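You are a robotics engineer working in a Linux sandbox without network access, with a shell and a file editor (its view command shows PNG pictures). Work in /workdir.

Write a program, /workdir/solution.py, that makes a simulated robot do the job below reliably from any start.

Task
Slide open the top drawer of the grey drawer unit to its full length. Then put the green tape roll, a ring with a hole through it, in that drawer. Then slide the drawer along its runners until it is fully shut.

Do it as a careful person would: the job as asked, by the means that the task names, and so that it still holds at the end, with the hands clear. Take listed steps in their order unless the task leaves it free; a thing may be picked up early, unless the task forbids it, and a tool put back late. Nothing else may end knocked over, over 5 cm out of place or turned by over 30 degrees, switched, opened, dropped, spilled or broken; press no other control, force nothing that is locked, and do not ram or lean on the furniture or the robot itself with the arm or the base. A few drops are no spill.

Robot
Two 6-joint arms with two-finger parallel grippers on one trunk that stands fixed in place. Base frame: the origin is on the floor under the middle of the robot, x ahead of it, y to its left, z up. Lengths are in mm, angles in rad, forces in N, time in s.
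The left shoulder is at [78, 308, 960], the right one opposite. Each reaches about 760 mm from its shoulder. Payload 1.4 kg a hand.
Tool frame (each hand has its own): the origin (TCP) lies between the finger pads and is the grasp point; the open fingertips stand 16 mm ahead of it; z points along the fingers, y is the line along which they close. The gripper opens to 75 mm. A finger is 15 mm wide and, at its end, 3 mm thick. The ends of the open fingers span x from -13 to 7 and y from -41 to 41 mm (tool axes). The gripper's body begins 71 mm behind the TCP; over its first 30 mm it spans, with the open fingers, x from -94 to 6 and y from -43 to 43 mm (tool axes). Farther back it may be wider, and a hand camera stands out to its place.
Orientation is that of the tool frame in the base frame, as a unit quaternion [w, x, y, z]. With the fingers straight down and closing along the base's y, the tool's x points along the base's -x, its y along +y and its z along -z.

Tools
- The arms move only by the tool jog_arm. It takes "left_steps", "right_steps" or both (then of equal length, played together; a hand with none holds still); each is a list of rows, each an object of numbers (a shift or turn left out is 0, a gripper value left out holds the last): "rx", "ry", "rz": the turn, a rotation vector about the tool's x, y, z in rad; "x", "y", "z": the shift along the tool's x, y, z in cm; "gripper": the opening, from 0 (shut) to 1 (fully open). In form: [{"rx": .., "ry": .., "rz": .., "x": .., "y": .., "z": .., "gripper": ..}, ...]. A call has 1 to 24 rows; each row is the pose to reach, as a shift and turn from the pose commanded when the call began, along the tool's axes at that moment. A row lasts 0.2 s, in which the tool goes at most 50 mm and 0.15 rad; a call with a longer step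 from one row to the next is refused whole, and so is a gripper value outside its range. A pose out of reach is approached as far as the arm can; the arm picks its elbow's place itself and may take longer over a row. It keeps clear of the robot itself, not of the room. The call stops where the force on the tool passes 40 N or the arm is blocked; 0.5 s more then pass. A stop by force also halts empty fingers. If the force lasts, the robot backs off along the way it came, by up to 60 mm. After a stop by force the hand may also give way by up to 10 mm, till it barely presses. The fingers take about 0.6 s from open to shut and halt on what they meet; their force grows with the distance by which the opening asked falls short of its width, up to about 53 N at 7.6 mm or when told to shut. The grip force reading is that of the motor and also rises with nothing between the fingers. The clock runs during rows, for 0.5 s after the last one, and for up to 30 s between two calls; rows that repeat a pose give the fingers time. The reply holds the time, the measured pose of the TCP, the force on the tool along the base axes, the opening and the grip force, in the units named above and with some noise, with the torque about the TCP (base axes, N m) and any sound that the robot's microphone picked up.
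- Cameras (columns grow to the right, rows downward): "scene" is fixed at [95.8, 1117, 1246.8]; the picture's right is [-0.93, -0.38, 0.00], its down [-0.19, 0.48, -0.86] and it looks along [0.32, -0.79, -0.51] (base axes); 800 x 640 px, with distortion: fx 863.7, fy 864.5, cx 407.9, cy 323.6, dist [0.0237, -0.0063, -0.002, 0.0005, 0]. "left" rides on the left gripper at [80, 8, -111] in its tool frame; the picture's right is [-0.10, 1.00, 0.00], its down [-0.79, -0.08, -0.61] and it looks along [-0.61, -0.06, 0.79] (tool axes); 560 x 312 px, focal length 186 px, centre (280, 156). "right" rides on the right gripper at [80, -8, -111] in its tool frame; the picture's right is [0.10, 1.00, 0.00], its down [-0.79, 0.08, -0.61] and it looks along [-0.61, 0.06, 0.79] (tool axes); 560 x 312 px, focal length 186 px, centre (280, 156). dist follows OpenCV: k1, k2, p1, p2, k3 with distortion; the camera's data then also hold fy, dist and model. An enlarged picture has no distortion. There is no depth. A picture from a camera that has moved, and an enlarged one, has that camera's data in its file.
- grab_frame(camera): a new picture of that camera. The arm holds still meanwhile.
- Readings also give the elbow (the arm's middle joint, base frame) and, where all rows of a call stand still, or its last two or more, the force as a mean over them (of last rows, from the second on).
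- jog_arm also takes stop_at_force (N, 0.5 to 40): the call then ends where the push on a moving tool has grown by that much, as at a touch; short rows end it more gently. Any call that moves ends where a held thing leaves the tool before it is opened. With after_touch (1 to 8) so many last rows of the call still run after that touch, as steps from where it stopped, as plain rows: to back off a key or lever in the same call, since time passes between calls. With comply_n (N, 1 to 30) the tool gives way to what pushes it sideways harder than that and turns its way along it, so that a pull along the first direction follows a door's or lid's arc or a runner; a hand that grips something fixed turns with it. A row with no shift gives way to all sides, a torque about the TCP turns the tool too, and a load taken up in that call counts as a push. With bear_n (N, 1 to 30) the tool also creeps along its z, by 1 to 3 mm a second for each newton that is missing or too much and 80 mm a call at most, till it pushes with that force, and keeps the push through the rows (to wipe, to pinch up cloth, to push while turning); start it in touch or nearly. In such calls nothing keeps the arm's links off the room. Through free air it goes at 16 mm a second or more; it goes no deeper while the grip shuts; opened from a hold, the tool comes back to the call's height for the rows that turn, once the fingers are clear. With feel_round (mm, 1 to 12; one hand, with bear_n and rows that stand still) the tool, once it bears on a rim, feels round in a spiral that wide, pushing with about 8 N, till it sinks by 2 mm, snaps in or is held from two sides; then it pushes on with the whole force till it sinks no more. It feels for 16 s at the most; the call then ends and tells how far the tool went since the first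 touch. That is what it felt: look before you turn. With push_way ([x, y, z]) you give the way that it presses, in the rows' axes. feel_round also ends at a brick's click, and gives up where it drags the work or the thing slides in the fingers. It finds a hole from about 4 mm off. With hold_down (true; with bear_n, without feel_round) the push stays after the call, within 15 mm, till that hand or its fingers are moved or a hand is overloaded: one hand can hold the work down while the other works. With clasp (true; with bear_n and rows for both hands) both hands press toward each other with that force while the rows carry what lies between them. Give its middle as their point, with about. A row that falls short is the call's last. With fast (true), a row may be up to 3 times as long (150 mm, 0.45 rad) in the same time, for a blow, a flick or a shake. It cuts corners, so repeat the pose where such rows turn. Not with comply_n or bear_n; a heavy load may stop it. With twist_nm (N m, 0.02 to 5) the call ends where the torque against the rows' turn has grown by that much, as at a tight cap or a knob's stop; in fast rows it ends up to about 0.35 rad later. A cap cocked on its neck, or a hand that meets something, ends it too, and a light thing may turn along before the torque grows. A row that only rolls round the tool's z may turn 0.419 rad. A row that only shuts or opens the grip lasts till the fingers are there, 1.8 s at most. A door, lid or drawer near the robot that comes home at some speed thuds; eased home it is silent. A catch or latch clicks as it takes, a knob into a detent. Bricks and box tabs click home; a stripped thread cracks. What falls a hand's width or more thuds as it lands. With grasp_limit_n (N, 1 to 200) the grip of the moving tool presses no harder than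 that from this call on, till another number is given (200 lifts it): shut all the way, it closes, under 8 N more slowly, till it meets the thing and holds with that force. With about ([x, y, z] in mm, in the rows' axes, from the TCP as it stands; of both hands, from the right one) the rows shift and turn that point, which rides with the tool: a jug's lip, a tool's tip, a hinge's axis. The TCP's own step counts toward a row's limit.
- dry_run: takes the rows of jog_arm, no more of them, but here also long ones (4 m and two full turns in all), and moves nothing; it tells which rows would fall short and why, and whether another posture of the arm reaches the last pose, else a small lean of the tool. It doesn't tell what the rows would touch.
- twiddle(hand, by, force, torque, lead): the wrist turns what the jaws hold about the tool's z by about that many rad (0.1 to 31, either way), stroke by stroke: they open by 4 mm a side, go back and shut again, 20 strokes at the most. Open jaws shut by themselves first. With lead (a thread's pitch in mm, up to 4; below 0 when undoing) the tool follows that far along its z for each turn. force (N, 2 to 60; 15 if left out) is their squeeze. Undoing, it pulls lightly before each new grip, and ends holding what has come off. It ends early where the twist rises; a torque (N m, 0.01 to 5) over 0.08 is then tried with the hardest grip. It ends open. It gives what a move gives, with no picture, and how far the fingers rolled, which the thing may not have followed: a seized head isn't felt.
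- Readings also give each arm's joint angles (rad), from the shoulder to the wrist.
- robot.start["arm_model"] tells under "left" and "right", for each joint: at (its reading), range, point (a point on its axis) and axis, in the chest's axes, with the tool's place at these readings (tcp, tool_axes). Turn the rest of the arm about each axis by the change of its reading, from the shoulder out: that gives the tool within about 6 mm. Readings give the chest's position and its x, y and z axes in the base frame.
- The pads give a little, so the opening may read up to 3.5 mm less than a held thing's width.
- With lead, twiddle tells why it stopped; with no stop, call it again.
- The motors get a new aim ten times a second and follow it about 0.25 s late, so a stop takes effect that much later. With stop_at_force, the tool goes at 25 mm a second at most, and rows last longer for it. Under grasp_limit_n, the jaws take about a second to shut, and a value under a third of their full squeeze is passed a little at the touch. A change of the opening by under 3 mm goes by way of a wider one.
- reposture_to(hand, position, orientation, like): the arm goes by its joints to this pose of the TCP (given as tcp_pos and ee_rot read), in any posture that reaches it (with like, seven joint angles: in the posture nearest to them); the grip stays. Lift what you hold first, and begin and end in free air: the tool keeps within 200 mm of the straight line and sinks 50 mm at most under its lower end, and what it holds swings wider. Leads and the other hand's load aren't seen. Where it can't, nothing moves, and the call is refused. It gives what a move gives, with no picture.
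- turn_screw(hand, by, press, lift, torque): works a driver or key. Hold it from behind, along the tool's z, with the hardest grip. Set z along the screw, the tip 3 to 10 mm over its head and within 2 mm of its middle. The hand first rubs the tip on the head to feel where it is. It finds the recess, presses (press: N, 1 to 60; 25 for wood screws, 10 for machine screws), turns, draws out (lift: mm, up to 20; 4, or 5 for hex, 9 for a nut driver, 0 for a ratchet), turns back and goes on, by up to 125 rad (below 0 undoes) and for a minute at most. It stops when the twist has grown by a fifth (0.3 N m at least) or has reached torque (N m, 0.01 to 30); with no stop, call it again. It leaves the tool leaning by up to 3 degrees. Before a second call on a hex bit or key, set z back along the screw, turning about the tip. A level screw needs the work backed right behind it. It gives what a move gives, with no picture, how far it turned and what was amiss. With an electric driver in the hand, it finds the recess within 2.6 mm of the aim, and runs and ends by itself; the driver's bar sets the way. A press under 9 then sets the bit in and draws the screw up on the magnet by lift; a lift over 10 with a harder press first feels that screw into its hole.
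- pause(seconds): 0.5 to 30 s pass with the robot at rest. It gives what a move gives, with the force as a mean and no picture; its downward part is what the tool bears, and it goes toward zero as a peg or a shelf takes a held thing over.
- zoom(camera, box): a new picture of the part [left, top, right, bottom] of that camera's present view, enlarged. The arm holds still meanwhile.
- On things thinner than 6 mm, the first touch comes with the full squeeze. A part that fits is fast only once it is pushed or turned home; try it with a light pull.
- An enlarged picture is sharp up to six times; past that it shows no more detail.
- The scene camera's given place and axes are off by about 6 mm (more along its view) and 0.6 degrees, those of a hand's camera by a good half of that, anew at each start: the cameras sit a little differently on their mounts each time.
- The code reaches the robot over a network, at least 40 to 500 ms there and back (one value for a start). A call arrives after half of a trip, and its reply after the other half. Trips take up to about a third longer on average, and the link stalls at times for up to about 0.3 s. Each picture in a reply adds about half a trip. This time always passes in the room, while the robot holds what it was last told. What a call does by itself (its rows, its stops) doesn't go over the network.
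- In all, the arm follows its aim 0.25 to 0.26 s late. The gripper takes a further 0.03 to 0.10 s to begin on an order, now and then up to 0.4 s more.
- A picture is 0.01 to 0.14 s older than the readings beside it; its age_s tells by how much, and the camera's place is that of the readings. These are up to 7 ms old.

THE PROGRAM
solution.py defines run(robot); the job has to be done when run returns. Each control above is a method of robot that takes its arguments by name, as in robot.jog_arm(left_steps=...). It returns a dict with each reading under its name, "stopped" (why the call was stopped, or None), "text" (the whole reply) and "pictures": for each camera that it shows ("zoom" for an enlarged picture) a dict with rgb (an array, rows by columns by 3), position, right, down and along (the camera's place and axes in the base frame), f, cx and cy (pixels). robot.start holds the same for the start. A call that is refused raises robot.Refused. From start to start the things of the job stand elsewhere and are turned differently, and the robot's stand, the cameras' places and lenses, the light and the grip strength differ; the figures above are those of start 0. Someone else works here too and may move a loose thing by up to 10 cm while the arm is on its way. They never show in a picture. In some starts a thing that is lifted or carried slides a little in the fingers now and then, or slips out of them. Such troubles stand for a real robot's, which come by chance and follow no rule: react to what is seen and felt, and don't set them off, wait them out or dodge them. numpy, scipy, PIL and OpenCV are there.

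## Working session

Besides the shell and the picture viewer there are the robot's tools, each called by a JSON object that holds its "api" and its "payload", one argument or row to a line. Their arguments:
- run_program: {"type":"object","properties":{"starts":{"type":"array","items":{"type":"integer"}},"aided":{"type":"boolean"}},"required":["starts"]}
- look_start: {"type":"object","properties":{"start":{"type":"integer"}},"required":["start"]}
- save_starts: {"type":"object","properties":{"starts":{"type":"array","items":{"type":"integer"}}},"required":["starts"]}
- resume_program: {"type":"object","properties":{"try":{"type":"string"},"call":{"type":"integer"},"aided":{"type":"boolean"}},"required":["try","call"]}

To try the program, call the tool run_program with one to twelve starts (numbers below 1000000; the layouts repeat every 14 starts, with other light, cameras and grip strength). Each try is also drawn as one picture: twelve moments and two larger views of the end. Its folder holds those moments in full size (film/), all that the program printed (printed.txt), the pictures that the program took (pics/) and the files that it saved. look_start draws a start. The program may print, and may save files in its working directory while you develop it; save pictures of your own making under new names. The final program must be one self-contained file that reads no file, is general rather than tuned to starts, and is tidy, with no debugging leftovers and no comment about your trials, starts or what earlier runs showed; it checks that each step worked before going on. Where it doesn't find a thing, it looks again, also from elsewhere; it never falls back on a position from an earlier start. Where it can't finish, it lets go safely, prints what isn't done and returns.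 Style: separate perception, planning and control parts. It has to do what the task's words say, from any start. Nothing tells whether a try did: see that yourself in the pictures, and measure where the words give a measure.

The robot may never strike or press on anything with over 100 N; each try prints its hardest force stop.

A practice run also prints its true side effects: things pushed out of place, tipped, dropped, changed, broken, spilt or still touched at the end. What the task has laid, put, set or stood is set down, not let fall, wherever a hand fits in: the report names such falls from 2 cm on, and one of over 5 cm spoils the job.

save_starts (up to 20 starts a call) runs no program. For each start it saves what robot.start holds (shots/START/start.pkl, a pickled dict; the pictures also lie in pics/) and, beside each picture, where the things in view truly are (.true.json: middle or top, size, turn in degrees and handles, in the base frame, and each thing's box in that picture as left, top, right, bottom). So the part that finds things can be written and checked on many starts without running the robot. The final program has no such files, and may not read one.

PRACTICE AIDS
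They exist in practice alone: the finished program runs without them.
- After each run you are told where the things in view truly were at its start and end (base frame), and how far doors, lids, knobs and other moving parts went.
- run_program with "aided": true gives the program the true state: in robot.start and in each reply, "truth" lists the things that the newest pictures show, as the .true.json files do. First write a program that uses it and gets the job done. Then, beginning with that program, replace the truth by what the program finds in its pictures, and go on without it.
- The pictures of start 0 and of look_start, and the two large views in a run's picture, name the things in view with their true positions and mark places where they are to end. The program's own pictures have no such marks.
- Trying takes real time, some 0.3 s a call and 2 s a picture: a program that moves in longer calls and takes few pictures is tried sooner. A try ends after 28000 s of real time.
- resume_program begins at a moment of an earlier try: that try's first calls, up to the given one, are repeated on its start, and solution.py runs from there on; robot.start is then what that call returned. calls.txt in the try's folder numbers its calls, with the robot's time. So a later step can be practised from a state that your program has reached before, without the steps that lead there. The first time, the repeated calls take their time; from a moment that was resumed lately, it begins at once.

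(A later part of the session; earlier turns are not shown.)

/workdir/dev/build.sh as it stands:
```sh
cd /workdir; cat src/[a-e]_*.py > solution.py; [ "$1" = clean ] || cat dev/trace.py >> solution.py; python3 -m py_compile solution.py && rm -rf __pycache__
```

```bash
cd /workdir; cat src/e_job.py
```

```text
# ======================================================================================
# The job
# ======================================================================================

class Job:
    """The steps of the job. Poses here are in the unit frame."""

    def __init__(self, robot):
        self.robot = robot
        self.survey = Survey()
        self.arms = {side: Arm(robot, side) for side in ("left", "right")}
        chest = np.array(robot.start["chest position"])
        self.planners = {side: Planner(side, ArmModel(robot.start["arm_model"][side], chest), self.survey)
                         for side in self.arms}
        self.side, self.parked, self.misses = None, set(), Counter()
        self.tray = self.wide_view = self.held = None

    # ---- The working arm ----

    @property
    def arm(self):
        return self.arms[self.side]

    @property
    def planner(self):
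        return self.planners[self.side]

    @property
    def tool(self):
        return self.survey.in_unit(self.side, self.arm.tool)

    @property
    def here(self):
        return self.survey.in_unit(self.side, self.arm.here)

    def move(self, *stops, **options):
        self.arm.move([self.survey.as_read(self.side, stop) for stop in stops], **options)

    def travel(self, goal, width=None):
        """Go to a pose by a way that keeps clear of the unit and the robot; out of a tight spot, back first."""
        for _ in range(3):
            here = self.here
            for stops in itertools.islice(self.planner.ways(here, goal, max(width or 0, self.arm.width)), 8):
                if self.arm.can_pass(self.survey.as_read(self.side, np.array(stops))):
                    return self.move(*stops, width=width)
            room, room_behind = self.planner.margins([here, backed(here, 40)], self.arm.width)
            if room >= min(room_behind, 10):
                break
            self.move(backed(here, 40), step=10.0, within=15.0)
        raise Trouble(f"no clear way for the {self.side} arm")

    def go_home(self):
        self.travel(self.survey.in_unit(self.side, self.arm.home), FULL_OPENING)

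    def use(self, side):
        """Work with one arm from now on, with the other folded out of its way."""
        for other in set(self.arms) - {side} - self.parked:
            if other == self.side:
                self.go_home()
            arm = self.arms[other]
            parking = self.planners[other].parking(self.survey.in_unit(other, arm.home))
            arm.move([raised(arm.here, 900.0), self.survey.as_read(other, parking)], 45.0, 30.0)
            self.parked.add(other)
        self.side = side
        if side in self.parked:
            self.arm.move([raised(self.arm.home, 900.0)], 45.0, 30.0)
            self.parked.remove(side)

    def plan_with_either(self, plan):
        """Make a plan with the working arm or else the other one, and take that arm."""
        for side in sorted(self.arms, key=lambda side: side != self.side):
            result = plan(self.planners[side])
            if result is not None:
                self.use(side)
                return result
        return None

    # ---- Looking ----

    def look(self):
        """Take a picture and fit the unit to it. Tells whether the fit is good."""
        survey = self.survey
        self.wide_view = view = self.arm.view()
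        doubts = survey.doubts(self.side, view.tool)
        if survey.opening_doubt < Survey.LOST:
            fit = fit_unit(view, UnitFit(self.tool, survey.opening), *doubts, survey.opening_doubt)
        else:
            fit = search_drawer(view, self.tool, *doubts)
        if fit is None or fit.score < 40 or fit.share < 0.5:
            return False
        survey.add(self.side, view.tool, fit.tool)
        survey.opening, survey.opening_doubt = fit.opening, min(survey.opening_doubt, 10.0)
        return True

    def look_from(self, goal, width=None):
        """Go to a pose and look; if the unit is not made out, again from close by."""
        for aside in ((0, 0, 0), (0, 0, 25), (15, 20, 45), (15, -20, 45)):
            self.travel(shifted(goal, aside), width)
            if self.look():
                return
        raise Trouble("the drawer unit was not made out")

    def look_toward(self, point):
        """Look at a point from above it. Tells whether the arm has a pose for that."""
        goal = self.planner.view_of(point, 370.0)
        if goal is not None:
            self.travel(goal, FULL_OPENING)
            self.look()
        return goal is not None

    def find_unit(self):
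        for swing, lean in ((0.0, 0.0), (0.0, 0.3), (0.6, 0.2), (-0.6, 0.2), (0.0, -0.25)):
            sightings = []
            for side, arm in self.arms.items():
                if swing or lean:
                    arm.move([pose(leaning(swing, lean), arm.home[:3, 3] + 30 * Z)], within=40.0)
                view = arm.view()
                sightings.append((search_unit(view) or UnitFit(view.tool, 0.0), side, view.tool))
            fit, side, reading = max(sightings, key=lambda entry: entry[0].merit())
            if fit.score > 45 and fit.share > 0.6:
                self.survey.add(side, reading, fit.tool)
                self.survey.errors.clear()
                return
        raise Trouble("the drawer unit was not found")

    def look_into_drawer(self, x):
        """Look down on the drawer from high over a place along its way."""
        goal = self.planner.tray_view(x)
        if goal is None:
            raise Trouble("no place to look into the drawer from")
        self.look_from(goal, 0.0)
        return self.wide_view, self.tool @ self.wide_view.mount

    def tape_in(self, view):
        return find_tape(view, self.tool @ view.mount, self.survey.opening)

    def locate_tape(self):
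        """Find the roll: from here, by the scene camera, then from over the top and the tray."""
        tape = self.tape_in(self.arm.view())
        if tape is None:
            rows, columns = self.robot.start["pictures"]["scene"]["rgb"].shape[:2]
            view = View(self.robot.zoom(camera="scene", box=[0, 0, columns, rows])["pictures"]["zoom"])
            tape = find_tape(view, inverse(self.survey.unit) @ view.camera, self.survey.opening)
        for target in ((-150, 0, TOP), (100, 0, TRAY_FLOOR), (-250, 0, TOP), (280, 0, TRAY_FLOOR)):
            if tape is None and self.look_toward(np.array(target)):
                tape = self.tape_in(self.wide_view)
        if tape is None:
            raise Trouble("the green tape roll was not found")
        floor = TOP if tape.centre[2] > (TOP + TRAY_RIM) / 2 else TRAY_FLOOR
        return Tape(np.r_[tape.centre[:2], floor + TAPE_HEIGHT / 2], Z)

    def close_view(self, point):
        """An enlarged picture around a point given in the tool frame."""
        return self.arm.view(self.wide_view.project(self.wide_view.mount, point), 2.0)

    def sight_tape(self, expected):
        """The roll seen from close by. Raises Trouble if it is not about where expected."""
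        view = self.close_view(apply(inverse(self.tool), expected.centre))
        tape = find_tape_near(view, self.tool @ view.mount, expected, 5.0, 0.03)
        if tape is None:
            raise Trouble("the roll is not where it was seen")
        return tape

    # ---- Sliding the drawer ----

    def take_hold(self, hold):
        """Grip the drawer. Gives the place along the hold where that was."""
        survey = self.survey

        def place():
            return survey.opening if hold.start is None else hold.start

        if self.side not in survey.errors:
            options = [backed(hold.at(place()), distance) for distance in (130, 110, 90, 70)]
            self.look_from(options[np.minimum(self.planner.margins(options), 10).argmax()], FULL_OPENING)
        if hold.start is None and survey.opening_doubt > 5:
            self.look_from(raised(backed(hold.at(place()), hold.depth), PANEL_TOP + 45), hold.width)
            survey.opening_doubt = 4.0
        self.look_from(backed(hold.at(place()), hold.depth), hold.width)
        try:
            self.move(backed(hold.at(place()), hold.depth - 25), step=12.0, within=3.0)
            self.move(hold.at(place()), step=8.0, within=4.0)
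            if not 7 < self.arm.set_fingers(0.0) < hold.thickness + 6:
                raise Trouble("the grip on the drawer missed")
        except Trouble:
            self.let_go(hold)
            raise
        self.arm.relax()
        return place()

    def let_go(self, hold):
        self.arm.set_fingers(hold.width)
        self.move(backed(self.here, hold.depth), step=15.0, within=9.0)

    def slide(self, sense, room):
        """Take the held drawer out (1) or in (-1), no farther than room. Tells whether it met its stop.

        It starts and ends in small steps, felt one by one. The arm's links run ahead with the aim, so
        the aim stops short of a straight arm, and on the way out it is held to the room.
        """
        arm, survey = self.arm, self.survey
        way, begun, clicks = sense * survey.unit[:3, 0], arm.tool[:3, 3], arm.clicks
        whole = survey.full_opening() - survey.opening if sense > 0 else survey.opening
        went, running_lag = 0.0, 32.0
        while (spare := min(room - went - (arm.lag @ way if sense > 0 else 0.0),
                            self.planner.model.reach_along(arm.aim, way, Planner.FAR_STRETCH))) > 5:
            left, caught = whole - went, sense > 0 and survey.opening + went < 15
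            if caught:
                advance, step = 55.0, 2.5
            elif left > 45 and went > 8:
                advance, step = left - 30, 10.0
            else:
                advance, step = np.clip((27 + arm.force @ way) / 1.6, 5.0, 12.0), 2.5
            advance, before = min(advance, spare), went
            in_reach = arm.push(way * advance, step)
            went = (arm.tool[:3, 3] - begun) @ way
            if arm.width < 5:
                raise Trouble("the drawer slipped from the fingers")
            if sense < 0 and arm.clicks > clicks:
                arm.push(way * 6, 2.0)
                return True
            if went > 10 and went - before > 0.7 * advance:
                running_lag = arm.lag @ way
            stalled = arm.lag @ way > running_lag + (15 if sense > 0 and left <= 45 else 24)
            if stalled or -arm.force @ way > 22 or np.linalg.norm(arm.force) > 30:
                return left <= 45
            if not in_reach:
                break
        return False

    def choose_hold(self, sense):
        """The best hold for a stroke. The working arm comes first, a spot that gave trouble last."""
        options = [(hold.worth + 800 * (side == self.side) - 500 * self.misses[side, hold.spot], side, hold)
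                   for side, planner in self.planners.items()
                   for hold in planner.holds(sense, self.survey.in_unit(side, self.arms[side].tool))]
        if not options:
            raise Trouble("no hold on the drawer is in reach")
        return max(options, key=lambda option: option[0])[1:]

    def stroke(self, sense):
        """One stroke out (sense 1) or in (-1). Tells whether the drawer came to its stop."""
        survey = self.survey
        if survey.opening_doubt >= Survey.LOST and self.side is not None:
            self.look_into_drawer(TRAVEL / 3)
        side, hold = self.choose_hold(sense)
        try:
            self.use(side)
            room = hold.room(sense, self.take_hold(hold))
            begun = self.tool[0, 3]
            try:
                return self.slide(sense, room)
            finally:
                self.arm.relax()
                survey.opening = float(np.clip(survey.opening + self.tool[0, 3] - begun, 0, TRAVEL))
                survey.opening_doubt = 10.0
                self.let_go(hold)
        except Trouble:
            self.misses[side, hold.spot] += 1
            survey.opening_doubt = Survey.LOST
            raise

    def open_drawer(self):
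        if not any(self.stroke(1) for _ in range(6)):
            raise Trouble("the drawer did not come to its stop")
        views = [self.look_into_drawer(share * (TRAY_FRONT + self.survey.opening)) for share in (0.55, 0.25)]
        full = self.survey.full_opening()
        if self.survey.opening < full - 10:
            raise Trouble(f"the drawer is only {self.survey.opening:.0f} mm open")
        if full < TRAVEL - 10:
            print(f"  the robot's column stops the drawer about {full:.0f} of {TRAVEL:.0f} mm out")
        self.survey.opening, self.survey.opening_doubt = full, 2.0
        self.tray = TrayMap(full)
        for view, camera in views:
            self.tray.add(view, camera)

    def shut_drawer(self):
        for _ in range(6):
            if self.stroke(-1) or self.survey.opening < 30:
                self.look_from(self.here)
                if self.survey.opening < 4:
                    return
        raise Trouble(f"the drawer is still {self.survey.opening:.0f} mm open")

    # ---- Moving the roll ----

    def close_in(self, tape, goal, distances):
        """Approach a pose that was planned for the roll, and follow what the camera shows of the roll."""
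        offset = goal[:3, 3] - tape.centre
        for distance in distances:
            tape = self.sight_tape(tape)
            goal = pose(goal[:3, :3], tape.centre + offset)
            if not np.isfinite(self.planner.margins(goal, stretch=Planner.FULL_STRETCH)[0]):
                raise Trouble("the roll lies farther off than it seemed")
            self.move(backed(goal, distance), step=8.0, within=2.0)
        return tape, goal

    def drag_nearer(self, tape, press):
        """Draw a roll that lies too far for a grasp closer, with the fingertips in its hole."""
        hook = self.plan_with_either(lambda planner: planner.hook(tape.centre))
        spot = self.planner.nearer_spot(tape.centre)
        if hook is None or spot is None:
            self.look_toward(tape.centre)
            raise Trouble("the roll lies beyond the fingertips' reach")
        self.travel(backed(hook, 60), 0.0)
        self.look()
        try:
            tape, _ = self.close_in(tape, shifted(hook, Z * 6), (22.0, 0.0))
            way = self.survey.unit[:3, :3] @ (spot - tape.centre) * (1, 1, 0)
            self.arm.push(-Z * press, 4.0)
            self.arm.push(way, 5.0)
            self.arm.push(Z * press, 6.0)
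        finally:
            self.rise()

    def rise(self):
        above = shifted(self.here, Z * 25)
        self.move(above, backed(above, 45), step=10.0, within=12.0)

    def pick(self, tape):
        """Grasp the roll and lift it a little. Tells whether it was near enough for that."""
        tray = self.tray if tape.centre[2] < TRAY_RIM else None
        grasp = self.plan_with_either(lambda planner: planner.grasp(tape.centre, tray))
        if grasp is None:
            return False
        self.travel(backed(grasp, 70), FULL_OPENING)
        self.look()
        try:
            tape, grasp = self.close_in(tape, grasp, (28.0, 0.0))
            held = self.sight_tape(tape).seen_from(inverse(self.tool))
            if np.linalg.norm(held.centre - apply(inverse(grasp), tape.centre)) > 9:
                raise Trouble("the roll is not well between the fingers")
            if self.arm.set_fingers(0.0) < 2 * TAPE_RADIUS - 9:
                raise Trouble("the grasp on the roll missed")
        except Trouble:
            self.release()
            raise
        self.held = Tape(held.centre * (1, 0, 1), held.axis)
        self.carry(shifted(self.here, Z * 24), step=5.0, within=10.0)
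        return True

    def carry(self, *stops, **options):
        """Move with the roll, and see how it sits in the fingers then."""
        try:
            self.move(*stops, **options)
        finally:
            if self.arm.width < TAPE_RADIUS:
                self.held = None
        if self.held is None:
            raise Trouble("the roll slipped from the fingers")
        view = self.close_view(self.held.centre)
        self.held = find_tape_near(view, view.mount, self.held, 15.0, 0.2) or self.held

    def release(self):
        self.arm.set_fingers(FULL_OPENING)
        self.held = None
        self.rise()

    def lower_onto(self, floor):
        tape = self.held.seen_from(self.tool)
        self.move(shifted(self.here, Z * (floor - 2 + tape.half_height() - tape.centre[2])), step=5.0)
        self.release()

    def lay_in_drawer(self):
        here = self.here
        rest = self.planner.set_down(here[:3, :3], self.held, self.tray)
        if rest is None:
            raise Trouble("no free place in the drawer is in reach")
        over = raised(shifted(rest, Z * 80), here[2, 3])
        level = raised(here, over[2, 3])
        inward = shifted(level, Y * (np.clip(level[1, 3], -110, 110) - level[1, 3]))
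        self.carry(level, inward, over, shifted(rest, Z * 25), step=18.0)
        self.look()
        self.move(shifted(rest, Z * 15), step=8.0, within=4.0)
        self.lower_onto(TRAY_FLOOR)

    def stow_tape(self):
        for press in (18.0, 24.0, 30.0, 30.0):
            if self.held is not None:
                break
            tape = self.locate_tape()
            if not self.pick(tape):
                if tape.centre[2] < TRAY_RIM:
                    print("  the roll lies in the drawer where it can't be grasped, so it stays there")
                    return
                self.drag_nearer(tape, press)
        if self.held is None:
            raise Trouble("the roll stays out of reach")
        self.lay_in_drawer()
        if self.locate_tape().centre[2] > TRAY_RIM:
            raise Trouble("the roll is not in the drawer")

    # ---- All steps ----

    def clear_hand(self):
        if self.held is not None:
            self.lower_onto(TOP if self.held.seen_from(self.tool).centre[0] < FRONT else TRAY_FLOOR)
        if self.side is not None:
            self.go_home()

    def attempt(self, step, tries):
        for _ in range(tries):
            try:
                step()
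                return True
            except (Trouble, self.robot.Refused) as trouble:
                print(f"  {trouble}")
        return False

    def run(self):
        steps = [("find the drawer unit", self.find_unit, 1),
                 ("open the top drawer fully", self.open_drawer, 4),
                 ("put the green tape roll in the drawer", self.stow_tape, 8),
                 ("shut the drawer", self.shut_drawer, 4)]
        while steps and self.attempt(*steps[0][1:]):
            print(f"Done: {steps.pop(0)[0]}")
        self.attempt(self.clear_hand, 2)
        for name, _, _ in steps:
            print(f"Not done: {name}")


def run(robot):
    Job(robot).run()
```

```bash
cd /workdir; sh dev/build.sh; cat dev/trace.py; cat dev/show.sh dev/tr.sh; cat dev/t15.py
```

```text
# ---- development trace ----
import pickle as _pk, time as _tm
np.set_printoptions(precision=1, suppress=True, linewidth=170)
_LOG=open('trace.txt','w'); _REC=[]; _JOB=[]; _TU=[]
def _log(*a): print(re.sub(r' +',' ',' '.join(map(str,a))).replace('[ ','[').replace('array',''),file=_LOG,flush=True)
def _truth(r):
    t=r.get('truth') or []; t=t['things'] if isinstance(t,dict) else t
    return {x['name']+('' if x['name']!='insulating tape' else str(x['centre'])):x for x in t}
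def _lag(side,l,r,U):
    a=_JOB[0].arms[side].aim@pose(turn([l['rx'],l['ry'],l['rz']]),np.array([l['x'],l['y'],l['z']])*10); q=r[side+'_ee_rot']
    return 'lag',U[:3,:3].T@(a[:3,3]-r[side+'_tcp_pos']),np.degrees(turn_vector(Rotation.from_quat([*q[1:],q[0]]).as_matrix().T@a[:3,:3]))
class _Spy:
    def __init__(s,robot): s._r=robot; s.start=robot.start; s.Refused=robot.Refused; s.n=0; s.truth=None
    def __getattr__(s,name):
        def call(**k):
            s.n+=1; r=getattr(s._r,name)(**k)
            if name=='jog_arm':
                s.last=r
                side='left' if 'left_steps' in k else 'right'; rows=k[side+'_steps']; l=rows[-1]
                ex=[x for x in r['text'].split('\n') if not x.startswith(('left_','right_','t:','chest','stop')) and 'joints allow' not in x]
                U=_JOB[0].survey.unit
                _log(s.n,'t%.0f'%r['t'],side[0],len(rows),_JOB[0].survey.in_unit(side,pose(place=r[side+'_tcp_pos']))[:3,3],*_lag(side,l,r,U),'F',(U[:3,:3].T@r[side+'_contact_force']).round().astype(int),'w',r[side+'_gripper_width'],r['stopped'] or '',ex or '')
            elif name=='dry_run':
                if 'short' in r['text']: _log(s.n,'dry',r['text'][24:130])
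            else: s.truth=_truth(r)
            return r
        return call
def _wrap(name,show):
    f=globals()[name]
    def g(*a,**k):
        r=f(*a,**k); show(r,*a,**k); return r
    globals()[name]=g
def _pack(v): return dict(png=cv2.imencode('.png',v.rgb)[1],**{k:x for k,x in vars(v).items() if k not in('rgb','shade','hidden','colours')},hid=cv2.imencode('.png',v.hidden)[1])
def _fit(r,v,guess,*d):
    j=_JOB[0]
    if j.side is None: return
    now=j.robot.truth.get('top drawer unit drawer',{}).get('now')
    _REC.append(dict(n=j.robot.n,q=j.robot.last[j.side+'_joint angles'],side=j.side,now=now,kind='unit',view=_pack(v),guess=vars(guess),doubt=d,fit=r and vars(r)))
    c=r.change_from(guess) if r else np.zeros(7)
    _log(j.robot.n,'  FIT',r and 'score %.0f share %.2f open %.1f'%(r.score,r.share,r.opening),'true',now,'chg',np.degrees(c[:3]),c[3:],'yaw %.1f'%np.degrees(azimuth_of(j.survey.unit[:,0])),'mount',j.arm.mount_error)
def _tape(r,v,cam,*a):
    j=_JOB[0]; _REC.append(dict(n=j.robot.n,kind='tape',view=_pack(v),cam=cam,args=a,fit=r and vars(r)))
    tr=[(apply(inverse(_TU[0]),x['centre']),x['tilt']) for k,x in j.robot.truth.items() if k.startswith('insul')]
    _log(j.robot.n,'  TAPE',r and (r.centre,r.axis.round(2).tolist()),'true',*tr)
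def _held(r,v,cam,guess,hd,td):
    if td<0.1: return _tape(r,v,cam,_JOB[0].survey.opening)
    j=_JOB[0]; _REC.append(dict(n=j.robot.n,kind='held',view=_pack(v),guess=vars(guess),fit=r and vars(r)))
    _log(j.robot.n,'  HELD',r and (r.centre,r.axis.round(2).tolist()),'guess',guess.centre,guess.axis.round(2).tolist())
_wrap('fit_unit',_fit); _wrap('find_tape',_tape); _wrap('find_tape_near',_held)
def _note(cls,name):
    f=getattr(cls,name)
    def g(s,*a,**k):
        if cls is Job: _log('>>',name,*[round(x,2) for x in a if np.isscalar(x)])
        try: r=f(s,*a,**k)
        except Trouble as e: _log('!!',name,e); raise
        if name=='choose_hold': _log('   HOLD',r[0],r[1].low,r[1].high,r[1].origin[:3,3],r[1].origin[:3,2].round(2).tolist(),r[1].origin[:3,0].round(2).tolist(),r[1].start)
        if isinstance(r,np.ndarray) and r.ndim==2: _log('   ',name,s.side,r[:3,3],'lean %.0f az %.0f'%(np.degrees(np.arccos(min(1,-r[2,2]))),np.degrees(azimuth_of(-r[:,0]))))
        return r
    setattr(cls,name,g)
for _n in('stroke','choose_hold','take_hold','slide','look_into_drawer','locate_tape','drag_nearer','pick','lay_in_drawer','lower_onto','clear_hand'): _note(Job,_n)
for _n in('grasp','hook','set_down'): _note(Planner,_n)
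def run(robot):
    t=_truth(robot.start).get('top drawer unit drawer')
    if t: a=normed(t['axis']); _TU.append(pose(np.array([a,np.cross(Z,a),Z]).T,np.array(t['handles'][0])*(1,1,0)))
    j=Job(_Spy(robot)); _JOB.append(j)
    try: j.run()
    finally:
        _pk.dump(dict(rec=_REC,tray=j.tray and vars(j.tray),unit=j.survey.unit,true=_TU,model=robot.start['arm_model']),open('rec.pkl','wb')); _log('cpu',_tm.process_time())
for d in "$@"; do echo "=== $d"; grep -E "^!!|\['|\[\"|dry|FIT None|stopped|blocked" $d/trace.txt | grep -v "heard: click'\]$" | sed 's/(the readings are.*//; s/approached as far as the arm can//' | cut -c1-220 | head -${N:-8}; grep FIT $d/trace.txt | awk '{printf "%s:%s/%s(%+.0f) ",$1,$4,$6,$8-$10} END{print ""}'; done
# tr.sh run from to : trace lines between two call numbers
awk -v a=$2 -v b=$3 '$1+0>=a&&$1~/^[0-9]+$/{on=1} $1+0>b&&$1~/^[0-9]+$/{exit} on' /workdir/runs/$1*/trace.txt | sed 's/(the readings are.*//; s/approached as far as the arm can//; s/np.float64//g' | cut -c1-200
import glob,re,sys,numpy as np
rows=[]
for f in sorted(glob.glob('/workdir/runs/*/trace.txt')):
    run=f.split('/')[-2]
    if int(run[:3])<int(sys.argv[1]): continue
    tr=open(f).read().split('\n')
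    for i,l in enumerate(tr):
        if not l.startswith('>> slide'): continue
        hold=[x for x in tr[:i] if 'HOLD' in x][-1]; kind='wall' if '172.' in hold else 'front' if '-52.5' in hold else 'bar'
        P=lambda l: re.match(r'\d+ t\d+ \w \d+ \[ ?(\S+) (\S+) (\S+) ?\] lag \[ ?(\S+) .*? w ([\d.]+)',l)
        x0=float(P(tr[i-1])[1]); w0=float(P(tr[i-1])[5]); seq=[]
        for x in tr[i+1:]:
            m=P(x)
            if not m or float(m[5])>w0+8: break
            seq.append((float(m[1]),float(m[4]),'out of reach' in x))
        if not seq or not P(x): continue
        T=lambda l: re.search(r'open (\S+) true (\S+)',l)
        a=[T(x) for x in tr[:i] if 'FIT' in x and T(x)][-1]; b=[T(x) for x in tr[i:] if 'FIT' in x and T(x)]
        if not b or a[2]=='None' or b[0][2]=='None': continue
        true=float(b[0][2])-float(a[2]); s=int(l.split()[2])
        far=max((s*(q[0]-x0) for q in seq))*s
        rows.append((kind,s,any(q[2] for q in seq),far-true,seq[-1][0]-x0-true,float(P(x)[1])-x0-true,float(a[1])-float(a[2])))
for key in sorted({r[:3] for r in rows}):
    R=np.array([r[3:] for r in rows if r[:3]==key]); print(key,len(R),' | '.join('%s %.1f±%.1f [%.0f %.0f]'%(n,R[:,k].mean(),R[:,k].std(),R[:,k].min(),R[:,k].max()) for k,n in enumerate(('farthest','relaxed','opened','prior'))))
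```

{"api": "run_program", "payload": {
  "starts": [216,34,62,2,9,12,7,3],
  "aided": true
}}

```text
start 216: the program ran to its end; ended at 237 s after 128 calls; force stops 0; side effects: none; picture: runs/034_start216/film.png
truly, at the start (base frame, mm): top drawer unit drawer middle [611.0, 470.0, 503.0], slid to 0.0 (shut 0.0, open 455.0); insulating tape middle [670.0, 414.0, 609.0], turned 161.0 degrees; parts scale middle [-42.0, 502.0, 759.0], turned -45.0 degrees
truly, at the end (base frame, mm): top drawer unit drawer middle [611.0, 470.0, 503.0], slid to 0.0 (shut 0.0, open 455.0); insulating tape middle [682.0, 605.0, 500.0], turned 162.0 degrees; parts scale middle [-42.0, 502.0, 759.0], turned -45.0 degrees
truly, parts that move: top drawer unit drawer slides from 0 (shut) to 455 (open) mm: 0 at the start, 0 to 434.5 on the way, 0 at the end; middle drawer unit drawer slides from 0 (shut) to 455 (open) mm: 0 at the start, 0 to 0 on the way, 0 at the end
Done: find the drawer unit
  the robot's column stops the drawer about 428 of 455 mm out
Done: open the top drawer fully
Done: put the green tape roll in the drawer
Done: shut the drawer

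start 34: the program ran to its end; ended at 203 s after 139 calls; force stops 0; side effects: none; picture: runs/034_start34/film.png
truly, at the start (base frame, mm): top drawer unit drawer middle [611.0, 470.0, 503.0], slid to 0.0 (shut 0.0, open 455.0); insulating tape middle [670.0, 414.0, 609.0], turned 161.0 degrees; pliers middle [123.0, 650.0, 758.0], turned 15.0 degrees; parts scale middle [-42.0, 502.0, 759.0], turned -45.0 degrees
truly, at the end (base frame, mm): top drawer unit drawer middle [611.0, 470.0, 503.0], slid to -0.0 (shut 0.0, open 455.0); insulating tape middle [698.0, 590.0, 500.0], turned 162.0 degrees; pliers middle [123.0, 650.0, 758.0], turned 15.0 degrees; parts scale middle [-42.0, 502.0, 759.0], turned -45.0 degrees
truly, parts that move: top drawer unit drawer slides from 0 (shut) to 455 (open) mm: 0 at the start, 0 to 434.5 on the way, -0 at the end; middle drawer unit drawer slides from 0 (shut) to 455 (open) mm: 0 at the start, 0 to 0 on the way, 0 at the end
Done: find the drawer unit
  the robot's column stops the drawer about 428 of 455 mm out
Done: open the top drawer fully
  the roll is not where it was seen
Done: put the green tape roll in the drawer
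Done: shut the drawer

start 62: the program ran to its end; ended at 196 s after 130 calls; force stops 0; side effects: none; picture: runs/034_start62/film.png
truly, at the start (base frame, mm): top drawer unit drawer middle [611.0, 470.0, 503.0], slid to 0.0 (shut 0.0, open 455.0); insulating tape middle [670.0, 414.0, 609.0], turned 161.0 degrees; pliers middle [123.0, 650.0, 758.0], turned 15.0 degrees; parts scale middle [-42.0, 502.0, 759.0], turned -45.0 degrees; test key middle [232.0, 791.0, 769.0], slid to -0.0 (shut 0.0, open 2.0); parts scale tare button middle [-64.0, 402.0, 769.0], slid to -0.0 (shut 0.0, open 2.0); pencil middle [286.0, 817.0, 754.0], turned -37.0 degrees
truly, at the end (base frame, mm): top drawer unit drawer middle [611.0, 470.0, 503.0], slid to -0.0 (shut 0.0, open 455.0); insulating tape middle [701.0, 600.0, 500.0], turned 161.0 degrees; pliers middle [123.0, 650.0, 758.0], turned 15.0 degrees; parts scale middle [-42.0, 502.0, 759.0], turned -45.0 degrees; test key middle [232.0, 791.0, 769.0], slid to -0.0 (shut 0.0, open 2.0); parts scale tare button middle [-64.0, 402.0, 769.0], slid to -0.0 (shut 0.0, open 2.0); pencil middle [286.0, 817.0, 754.0], turned -37.0 degrees
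truly, parts that move: top drawer unit drawer slides from 0 (shut) to 455 (open) mm: 0 at the start, 0 to 434.5 on the way, -0 at the end; test key slides from 0 (shut) to 2 (open) mm: -0 at the start, -0 to -0 on the way, -0 at the end; parts scale tare button slides from 0 (shut) to 2 (open) mm: -0 at the start, -0 to -0 on the way, -0 at the end; middle drawer unit drawer slides from 0 (shut) to 455 (open) mm: 0 at the start, 0 to 0 on the way, 0 at the end
Done: find the drawer unit
  the robot's column stops the drawer about 428 of 455 mm out
Done: open the top drawer fully
Done: put the green tape roll in the drawer
Done: shut the drawer

start 2: the program ran to its end; ended at 249 s after 162 calls; force stops 0; side effects: none; picture: runs/034_start2/film.png
truly, at the start (base frame, mm): top drawer unit drawer middle [611.0, 400.0, 503.0], slid to 0.0 (shut 0.0, open 455.0); insulating tape middle [639.0, 550.0, 609.0], turned -12.0 degrees; pliers middle [123.0, 580.0, 758.0], turned 15.0 degrees; parts scale middle [-43.0, 431.0, 759.0], turned -45.0 degrees; cell tester middle [197.0, 728.0, 759.0], turned -45.0 degrees; pencil middle [286.0, 746.0, 754.0], turned -37.0 degrees; pen pot middle [374.0, 785.0, 799.0], turned -45.0 degrees; small cube middle [28.0, 714.0, 770.0], turned -42.0 degrees
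truly, at the end (base frame, mm): top drawer unit drawer middle [611.0, 400.0, 503.0], slid to 0.0 (shut 0.0, open 455.0); pliers middle [123.0, 580.0, 758.0], turned 15.0 degrees; parts scale middle [-43.0, 431.0, 759.0], turned -45.0 degrees; cell tester middle [197.0, 728.0, 759.0], turned -45.0 degrees; pencil middle [286.0, 746.0, 754.0], turned -37.0 degrees; pen pot middle [374.0, 785.0, 799.0], turned -45.0 degrees; small cube middle [28.0, 714.0, 770.0], turned -42.0 degrees
truly, parts that move: top drawer unit drawer slides from 0 (shut) to 455 (open) mm: 0 at the start, 0 to 414.5 on the way, 0 at the end; middle drawer unit drawer slides from 0 (shut) to 455 (open) mm: 0 at the start, 0 to 0 on the way, 0 at the end; test key slides from 0 (shut) to 2 (open) mm: -0 at the start, -0 to -0 on the way, -0 at the end
Done: find the drawer unit
  the robot's column stops the drawer about 409 of 455 mm out
Done: open the top drawer fully
Done: put the green tape roll in the drawer
Done: shut the drawer

start 9: the program ran to its end; ended at 140 s after 102 calls; force stops 0; side effects: none; picture: runs/034_start9/film.png
truly, at the start (base frame, mm): top drawer unit drawer middle [815.0, -100.0, 503.0], slid to 0.0 (shut 0.0, open 455.0); insulating tape middle [702.0, -43.0, 609.0], turned -52.0 degrees; parts scale tare button middle [289.0, 330.0, 769.0], slid to -0.0 (shut 0.0, open 2.0); parts scale middle [375.0, 385.0, 759.0], turned -90.0 degrees; pliers middle [597.0, 373.0, 758.0], turned -30.0 degrees
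truly, at the end (base frame, mm): top drawer unit drawer middle [360.0, -100.0, 503.0], slid to 455.0 (shut 0.0, open 455.0); insulating tape middle [753.0, 17.0, 609.0], turned -50.0 degrees; top drawer unit drawer inside top [420.0, -100.0, 490.0], turned -90.0 degrees; parts scale tare button middle [289.0, 330.0, 769.0], slid to -0.0 (shut 0.0, open 2.0); parts scale middle [375.0, 385.0, 759.0], turned -90.0 degrees; block battery middle [370.0, -190.0, 515.0], turned -90.0 degrees; usb stick middle [290.0, -180.0, 495.0], turned -70.0 degrees; mini screwdriver middle [393.0, -24.0, 494.0], turned -90.0 degrees; mini screwdriver middle [433.0, -24.0, 494.0], turned -87.0 degrees; pliers middle [597.0, 373.0, 758.0], turned -30.0 degrees
truly, parts that move: top drawer unit drawer slides from 0 (shut) to 455 (open) mm: 0 at the start, 0 to 455 on the way, 455 at the end; parts scale tare button slides from 0 (shut) to 2 (open) mm: -0 at the start, -0 to -0 on the way, -0 at the end; middle drawer unit drawer slides from 0 (shut) to 455 (open) mm: 0 at the start, 0 to 0 on the way, 0 at the end
Done: find the drawer unit
Done: open the top drawer fully
  the roll is not where it was seen
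  the roll lies beyond the fingertips' reach
  the roll lies beyond the fingertips' reach
  the roll lies beyond the fingertips' reach
  the roll lies beyond the fingertips' reach
  the roll lies beyond the fingertips' reach
  the roll lies beyond the fingertips' reach
  the roll lies beyond the fingertips' reach
Not done: put the green tape roll in the drawer
Not done: shut the drawer

start 12: the program ran to its end; ended at 284 s after 165 calls; force stops 0; side effects: none; picture: runs/034_start12/film.png
truly, at the start (base frame, mm): top drawer unit drawer middle [815.0, -100.0, 503.0], slid to 0.0 (shut 0.0, open 455.0); insulating tape middle [708.0, -76.0, 609.0], turned 62.0 degrees; parts scale tare button middle [289.0, 330.0, 769.0], slid to -0.0 (shut 0.0, open 2.0); parts scale middle [375.0, 385.0, 759.0], turned -90.0 degrees; pliers middle [597.0, 373.0, 758.0], turned -30.0 degrees
truly, at the end (base frame, mm): top drawer unit drawer middle [815.0, -100.0, 503.0], slid to 0.0 (shut 0.0, open 455.0); insulating tape middle [1013.0, -147.0, 500.0], turned 46.0 degrees; parts scale tare button middle [289.0, 330.0, 769.0], slid to -0.0 (shut 0.0, open 2.0); parts scale middle [375.0, 385.0, 759.0], turned -90.0 degrees; pliers middle [597.0, 373.0, 758.0], turned -30.0 degrees
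truly, parts that move: top drawer unit drawer slides from 0 (shut) to 455 (open) mm: 0 at the start, 0 to 455 on the way, 0 at the end; parts scale tare button slides from 0 (shut) to 2 (open) mm: -0 at the start, -0 to -0 on the way, -0 at the end; middle drawer unit drawer slides from 0 (shut) to 455 (open) mm: 0 at the start, 0 to 0 on the way, 0 at the end
Done: find the drawer unit
Done: open the top drawer fully
Done: put the green tape roll in the drawer
Done: shut the drawer

start 7: the program ran to its end; ended at 267 s after 160 calls; force stops 0; side effects: none; picture: runs/034_start7/film.png
truly, at the start (base frame, mm): top drawer unit drawer middle [765.0, -50.0, 503.0], slid to 0.0 (shut 0.0, open 455.0); insulating tape middle [707.0, -76.0, 609.0], turned -124.0 degrees; parts scale tare button middle [239.0, 380.0, 769.0], slid to -0.0 (shut 0.0, open 2.0); parts scale middle [325.0, 435.0, 759.0], turned -90.0 degrees; pliers middle [547.0, 423.0, 758.0], turned -30.0 degrees
truly, at the end (base frame, mm): top drawer unit drawer middle [765.0, -50.0, 503.0], slid to 0.0 (shut 0.0, open 455.0); parts scale tare button middle [239.0, 380.0, 769.0], slid to -0.0 (shut 0.0, open 2.0); parts scale middle [325.0, 435.0, 759.0], turned -90.0 degrees; pliers middle [547.0, 423.0, 758.0], turned -30.0 degrees
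truly, parts that move: top drawer unit drawer slides from 0 (shut) to 455 (open) mm: 0 at the start, 0 to 433 on the way, 0 at the end; parts scale tare button slides from 0 (shut) to 2 (open) mm: -0 at the start, -0 to -0 on the way, -0 at the end; middle drawer unit drawer slides from 0 (shut) to 455 (open) mm: 0 at the start, 0 to 0 on the way, 0 at the end
Done: find the drawer unit
  the robot's column stops the drawer about 433 of 455 mm out
Done: open the top drawer fully
Done: put the green tape roll in the drawer
Done: shut the drawer

start 3: the program ran to its end; ended at 196 s after 141 calls; force stops 0; side effects: none; picture: runs/034_start3/film.png
truly, at the start (base frame, mm): top drawer unit drawer middle [611.0, 470.0, 503.0], slid to 0.0 (shut 0.0, open 455.0); insulating tape middle [463.0, 450.0, 609.0], turned -106.0 degrees; parts scale middle [-42.0, 502.0, 759.0], turned -45.0 degrees
truly, at the end (base frame, mm): top drawer unit drawer middle [611.0, 470.0, 503.0], slid to 0.0 (shut 0.0, open 455.0); insulating tape middle [758.0, 484.0, 500.0], turned -93.0 degrees; parts scale middle [-42.0, 502.0, 759.0], turned -45.0 degrees; pencil middle [286.0, 817.0, 754.0], turned -37.0 degrees; pen pot middle [375.0, 856.0, 799.0], turned -45.0 degrees
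truly, parts that move: top drawer unit drawer slides from 0 (shut) to 455 (open) mm: 0 at the start, 0 to 434.5 on the way, 0 at the end; middle drawer unit drawer slides from 0 (shut) to 455 (open) mm: 0 at the start, 0 to 0 on the way, 0 at the end
Done: find the drawer unit
  the robot's column stops the drawer about 438 of 455 mm out
Done: open the top drawer fully
  the roll is not where it was seen
Done: put the green tape roll in the drawer
Done: shut the drawer
```

```bash
cd /workdir; sh dev/show.sh runs/034_*; python3 dev/t15.py 34; grep -n -A40 ">> locate_tape" runs/034_start9/trace.txt | cut -c1-200 | head -70; cat dev/reach.py; cat dev/far.py
```

```text
=== runs/034_start12
6:107/0.75(-0) 10:137/0.84(+0) 26:84/0.69(-1) 29:87/0.69(-2) 41:87/0.79(+3) 61:165/0.78(+3) 65:192/0.88(+4) 71:88/0.83(+0) 90:116/0.76(+0) 103:88/0.71(+0) 112:111/0.80(+1) 126:105/0.80(-3) 130:92/0.76(-0) 144:118/0.77(-2) 148:159/0.85(+1) 163:154/0.85(+0) 
=== runs/034_start2
6:119/0.79(+0) 9:106/0.66(+0) 22:107/0.72(+3) 25:110/0.73(-2) 41:62/0.67(+0) 57:157/0.76(+5) 60:168/0.83(+6) 66:33/0.88(-5) 81:28/0.79(-5) 99:78/0.83(-5) 108:59/0.73(-5) 122:97/0.77(+0) 126:91/0.72(-0) 139:99/0.71(-1) 143:119/0.77(+2) 160:106/0.68(+2) 
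=== runs/034_start216
6:109/0.73(+0) 9:116/0.68(+0) 20:83/0.72(-2) 23:80/0.69(-4) 40:87/0.74(+8) 61:143/0.73(+4) 64:160/0.77(+7) 68:29/0.69(-7) 82:80/0.76(-7) 91:91/0.63(-8) 106:79/0.62(-3) 110:82/0.70(+4) 126:104/0.66(+0) 
=== runs/034_start3
!! pick the roll is not where it was seen
6:111/0.72(+0) 9:109/0.67(+0) 20:86/0.74(-7) 24:86/0.74(-6) 40:78/0.77(-9) 54:150/0.72(+5) 57:171/0.79(+9) 61:81/0.84(+3) 74:80/0.82(+3) 94:108/0.84(+3) 104:115/0.79(+3) 119:92/0.70(+7) 123:91/0.73(+9) 139:109/0.70(+1) 
=== runs/034_start34
!! pick the roll is not where it was seen
6:108/0.71(+0) 9:108/0.65(+0) 21:85/0.74(-4) 24:90/0.70(-3) 41:94/0.76(+8) 64:166/0.78(+5) 67:173/0.81(+6) 71:27/0.67(-7) 79:42/0.80(-7) 93:76/0.75(-7) 102:105/0.67(-7) 116:81/0.61(-4) 120:83/0.68(+3) 137:87/0.61(+1) 
=== runs/034_start62
6:114/0.77(+0) 9:117/0.71(+0) 21:88/0.80(-3) 24:82/0.75(-1) 39:90/0.75(+10) 56:154/0.74(+4) 59:179/0.83(+7) 63:33/0.79(-7) 80:80/0.79(-7) 91:99/0.63(-7) 106:86/0.68(-9) 110:89/0.72(-3) 128:111/0.69(+2) 
=== runs/034_start7
6:102/0.72(+0) 9:104/0.63(-0) 21:75/0.63(-5) 24:83/0.68(-6) 37:87/0.76(-2) 57:164/0.74(+4) 61:164/0.75(+5) 66:96/0.82(+0) 86:99/0.77(+0) 98:75/0.69(+0) 107:99/0.69(-0) 120:89/0.73(-4) 123:99/0.74(-4) 137:107/0.74(-5) 141:129/0.74(-1) 158:118/0.74(+1) 
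=== runs/034_start9
!! drag_nearer the roll is not where it was seen
!! drag_nearer the roll lies beyond the fingertips' reach
!! drag_nearer the roll lies beyond the fingertips' reach
!! drag_nearer the roll lies beyond the fingertips' reach
!! drag_nearer the roll lies beyond the fingertips' reach
!! drag_nearer the roll lies beyond the fingertips' reach
!! drag_nearer the roll lies beyond the fingertips' reach
!! drag_nearer the roll lies beyond the fingertips' reach
7:102/0.78(-0) 11:127/0.81(+0) 23:86/0.69(-1) 26:84/0.69(-2) 37:86/0.79(+4) 58:175/0.82(+2) 62:174/0.85(+4) 68:68/0.82(+0) 75:52/0.82(+0) 80:51/0.79(+0) 84:53/0.84(+0) 88:54/0.84(+0) 92:55/0.82(+0) 96:55/0.80(+0) 100:53/0.84(+0) 
('bar', -1, False) 8 farthest -5.4±6.0 [-14 3] | relaxed -4.2±6.1 [-14 6] | opened -5.2±7.4 [-19 2] | prior 1.7±3.4 [-3 9]
('bar', 1, False) 8 farthest 7.4±6.1 [-2 15] | relaxed 5.1±5.8 [-4 12] | opened 6.9±6.1 [-2 16] | prior 0.0±0.0 [0 0]
('front', -1, False) 2 farthest -1.2±0.6 [-2 -1] | relaxed -1.2±0.6 [-2 -1] | opened -5.1±4.4 [-10 -1] | prior -2.0±1.5 [-4 -0]
('front', 1, False) 8 farthest 7.1±4.1 [0 12] | relaxed 6.0±4.7 [-2 12] | opened 6.1±4.3 [1 12] | prior -3.3±1.7 [-6 -1]
('wall', -1, False) 7 farthest -7.3±4.4 [-12 1] | relaxed -5.3±4.6 [-10 4] | opened -4.8±5.2 [-12 2] | prior -3.4±4.2 [-8 3]
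('wall', 1, False) 8 farthest 7.1±2.4 [2 10] | relaxed 1.1±1.2 [-2 2] | opened 4.0±4.3 [-2 11] | prior 2.7±5.8 [-9 10]
71:>> locate_tape
72-63 TAPE (([-127.3, -57.2, 609.9]), [0.03, 0.02, 1.0]) true (([-128., -57., 609.]), 0) (([51., -60., 500.]), 0)
73->> pick
74->> drag_nearer 18.0
75- hook right [-115.1 -55.5 629.6] lean 50 az 107
76-65 t106 r 24 [20.1 0.3 675.2] lag [-3. 2.5 4.3] [-0. -0.8 0.2] F [-7 -1 -5] w 0.1 
77-66 t109 r 10 [-73.1 -37.2 674.2] lag [1.5 -0.2 -6.7] [1. -0.5 0. ] F [7 2 5] w 0.1 
78-67 t110 r 1 [-73.1 -38.8 667.2] lag [2.2 0.3 -5.7] [0.9 -0.4 -0. ] F [5 2 3] w 0.1 
79-68 FIT score 68 share 0.82 open 455.0 true 455.0 chg [-0.3 -2.3 0.3] [0.2 -3.5 -1.9 0. ] yaw -179.4 mount [-4.7 2.9 -0.6]
80-69 TAPE None true (([-179., -117., 609.]), 0)
81-70 t113 r 8 [-38. -29.1 709.4] lag [-2.7 0.6 8. ] [-0.8 -0.3 -0.2] F [-5 -2 -3] w 0.1 
82-!! drag_nearer the roll is not where it was seen
83:>> locate_tape
84-71 TAPE (([-181.1, -121. , 606.3]), [0.01, 0.0, 1.0]) true (([-179., -117., 609.]), 0) (([51., -60., 500.]), 0)
85->> pick
86->> drag_nearer 18.0
87-73 t119 r 18 [-19.7 -44.8 766.1] lag [-2.8 -1.8 8.2] [0.3 -0.9 -0.3] F [3 1 -2] w 74.7 
88-74 t120 r 1 [-22.7 -48.1 774.1] lag [-1.9 -0.9 6. ] [0.4 -0.6 -0.2] F [2 2 -1] w 74.7 
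89-75 FIT score 52 share 0.82 open 455.0 true 455.0 chg [0.2 1.6 -0.2] [1.1 5.4 -1. 0. ] yaw -179.7 mount [-4.7 2.7 -0.8]
90-!! drag_nearer the roll lies beyond the fingertips' reach
91:>> locate_tape
92-76 TAPE (([-181.6, -118.4, 607.2]), [0.03, 0.01, 1.0]) true (([-179., -117., 609.]), 0)
93->> pick
94->> drag_nearer 18.0
95-78 t122 r 1 [-27.8 -46.4 787.2] lag [3.7 0.4 -9.4] [-0.1 1.3 0.1] F [9 4 0] w 74.7 
96-79 t123 r 1 [-22. -44.7 771.8] lag [3.6 0. -9.3] [-0.1 0.6 0.1] F [-1 0 3] w 74.7 
97-80 FIT score 51 share 0.79 open 455.0 true 455.0 chg [-0. 0.1 -0. ] [-0.4 0.8 0.2 0. ] yaw -179.7 mount [-4.7 2.6 -1. ]
98-!! drag_nearer the roll lies beyond the fingertips' reach
99:>> locate_tape
100-81 TAPE (([-180.8, -117.7, 608.3]), [0.03, 0.01, 1.0]) true (([-179., -117., 609.]), 0)
101->> pick
102->> drag_nearer 18.0
103-83 t126 r 1 [-22.3 -43.9 771.9] lag [4.6 -0.6 -9.4] [-0.1 0.8 0.1] F [-1 0 1] w 74.7 
104-84 FIT score 53 share 0.84 open 455.0 true 455.0 chg [-0. -0. -0.] [0.1 0.1 -0.1 0. ] yaw -179.7 mount [-4.7 2.6 -1. ]
105-!! drag_nearer the roll lies beyond the fingertips' reach
106:>> locate_tape
107-85 TAPE (([-181.6, -117.8, 607.5]), [0.03, 0.01, 1.0]) true (([-179., -117., 609.]), 0)
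108->> pick
109->> drag_nearer 18.0
110-87 t129 r 1 [-21.5 -45.1 771.1] lag [4.2 -0.3 -8.6] [-0.1 0.7 0.1] F [-2 -1 1] w 74.7 
111-88 FIT score 54 share 0.84 open 455.0 true 455.0 chg [-0. 0. 0.] [-0. -0.1 0.4 0. ] yaw -179.7 mount [-4.7 2.6 -1. ]
112-!! drag_nearer the roll lies beyond the fingertips' reach
113:>> locate_tape
114-89 TAPE (([-182.4, -118.2, 607.1]), [0.03, 0.01, 1.0]) true (([-179., -117., 609.]), 0)
115->> pick
116->> drag_nearer 18.0
117-91 t131 r 1 [-21. -45.1 770.9] lag [2.4 -0.3 -7.7] [-0.1 0.7 0.1] F [2 2 2] w 74.7 
118-92 FIT score 55 share 0.82 open 455.0 true 455.0 chg [-0. 0. -0.] [0.3 0.2 -0.1 0. ] yaw -179.6 mount [-4.7 2.6 -1. ]
119-!! drag_nearer the roll lies beyond the fingertips' reach
120:>> locate_tape
121-93 TAPE (([-181.7, -117.9, 607.5]), [0.04, 0.01, 1.0]) true (([-179., -117., 609.]), 0)
122->> pick
123->> drag_nearer 18.0
124-95 t134 r 1 [-21.3 -44.4 768.9] lag [1.6 -0.7 -4.7] [-0.1 0.7 0.1] F [12 6 3] w 74.7 
125-96 FIT score 55 share 0.80 open 455.0 true 455.0 chg [-0. -0. 0.1] [-0.1 -0.3 0.4 0. ] yaw -179.6 mount [-4.7 2.6 -1. ]
126-!! drag_nearer the roll lies beyond the fingertips' reach
127:>> locate_tape
128-97 TAPE (([-181.8, -118.1, 608.1]), [0.03, 0.01, 1.0]) true (([-179., -117., 609.]), 0)
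129->> pick
130->> drag_nearer 18.0
131-99 t136 r 1 [-22.2 -45. 771.5] lag [1.6 -0.8 -4.4] [-0.1 0.7 0.1] F [6 4 1] w 74.7 
132-100 FIT score 53 share 0.84 open 455.0 true 455.0 chg [-0.1 0.1 0. ] [0.5 0.5 -0.6 0. ] yaw -179.6 mount [-4.7 2.6 -1. ]
133-!! drag_nearer the roll lies beyond the fingertips' reach
134->> clear_hand
135-102 t140 r 10 [195.8 95.8 900.9] lag [3.7 1.1 2.9] [-0.1 -0. 0.6] F [-6 -3 0] w 74.7 
136-cpu 36.018367202
import pickle, json, glob, numpy as np
src=''.join(open('/workdir/src/%s.py'%n).read() for n in ('a_head','b_see','c_plan','d_ctl','e_job'))
exec(src)
np.set_printoptions(precision=1,suppress=True,linewidth=170)
for s in range(28):
    st=pickle.load(open(f'/workdir/shots/{s}/start.pkl','rb'))
    things={}
    for f in glob.glob(f'/workdir/shots/{s}/**/*.true.json',recursive=True):
        t=json.load(open(f)); t=t['things'] if isinstance(t,dict) else t
        for x in t: things[x['name']]=x
    tp=things.get('insulating tape'); dr=things.get('top drawer unit drawer')
    if not tp or not dr: print(s,'none'); continue
    c=np.array(tp.get('centre') or tp.get('middle'))
    a=normed(dr['axis']); U=pose(np.array([a,np.cross(Z,a),Z]).T,np.array(dr['handles'][0])*(1,1,0))
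    ds=[np.linalg.norm((c-ArmModel(st['arm_model'][k],np.array(st['chest position'])).base)[:2]) for k in('left','right')]
    cu=apply(inverse(U),c)
    rng=np.random.default_rng(0); n=4000; r=rng.uniform(60,100,n); th=rng.uniform(0,2*np.pi,n)
    p=cu+np.c_[r*np.cos(th),r*np.sin(th),0*r]
    ok=(p[:,0]<FRONT-31)&(abs(p[:,1])<HALF_WIDTH-31); p=apply(U,p[ok])
    d=np.min([np.linalg.norm((p-ArmModel(st['arm_model'][k],np.array(st['chest position'])).base)[:,:2],axis=1) for k in('left','right')],axis=0)
    print(s,c,cu,np.array(ds),'beyond 724/735/745: %.2f %.2f %.2f'%((d>724).mean(),(d>735).mean(),(d>745).mean()))

# ---- development: nudge the roll out to the edge of reach, once ----
_drag=Job.drag_nearer; _PUSHED=[]
def _pushing(s,tape,press):
    if not _PUSHED:
        _PUSHED.append(1)
        target=724
        P=s.planner; f=P.facing(tape.centre); o=heading(f); b=P.base()*(1,1,0); D=np.linalg.norm((tape.centre-b)[:2])
        axes=leaning(f,np.radians(55),np.sign(np.sin(f))*-1.7)
        at=lambda x,z: pose(axes,b+o*x+Z*z-axes@(-3,0,16))
        s.travel(at(D-60,680),0.0); s.look(); tape=s.sight_tape(tape)
        f=P.facing(tape.centre); o=heading(f); b=P.base()*(1,1,0)
        s.move(at(D-50,611),step=8.,within=2.); s.move(at(target-33,611),step=4.,within=2.); s.move(at(D-70,680),step=10.,within=12.)
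        _log('PUSHED to',target); raise Trouble('nudged')
    P=s.planner; _log('FAR',np.linalg.norm((tape.centre-P.base())[:2]))
    return _drag(s,tape,press)
Job.drag_nearer=_pushing
```

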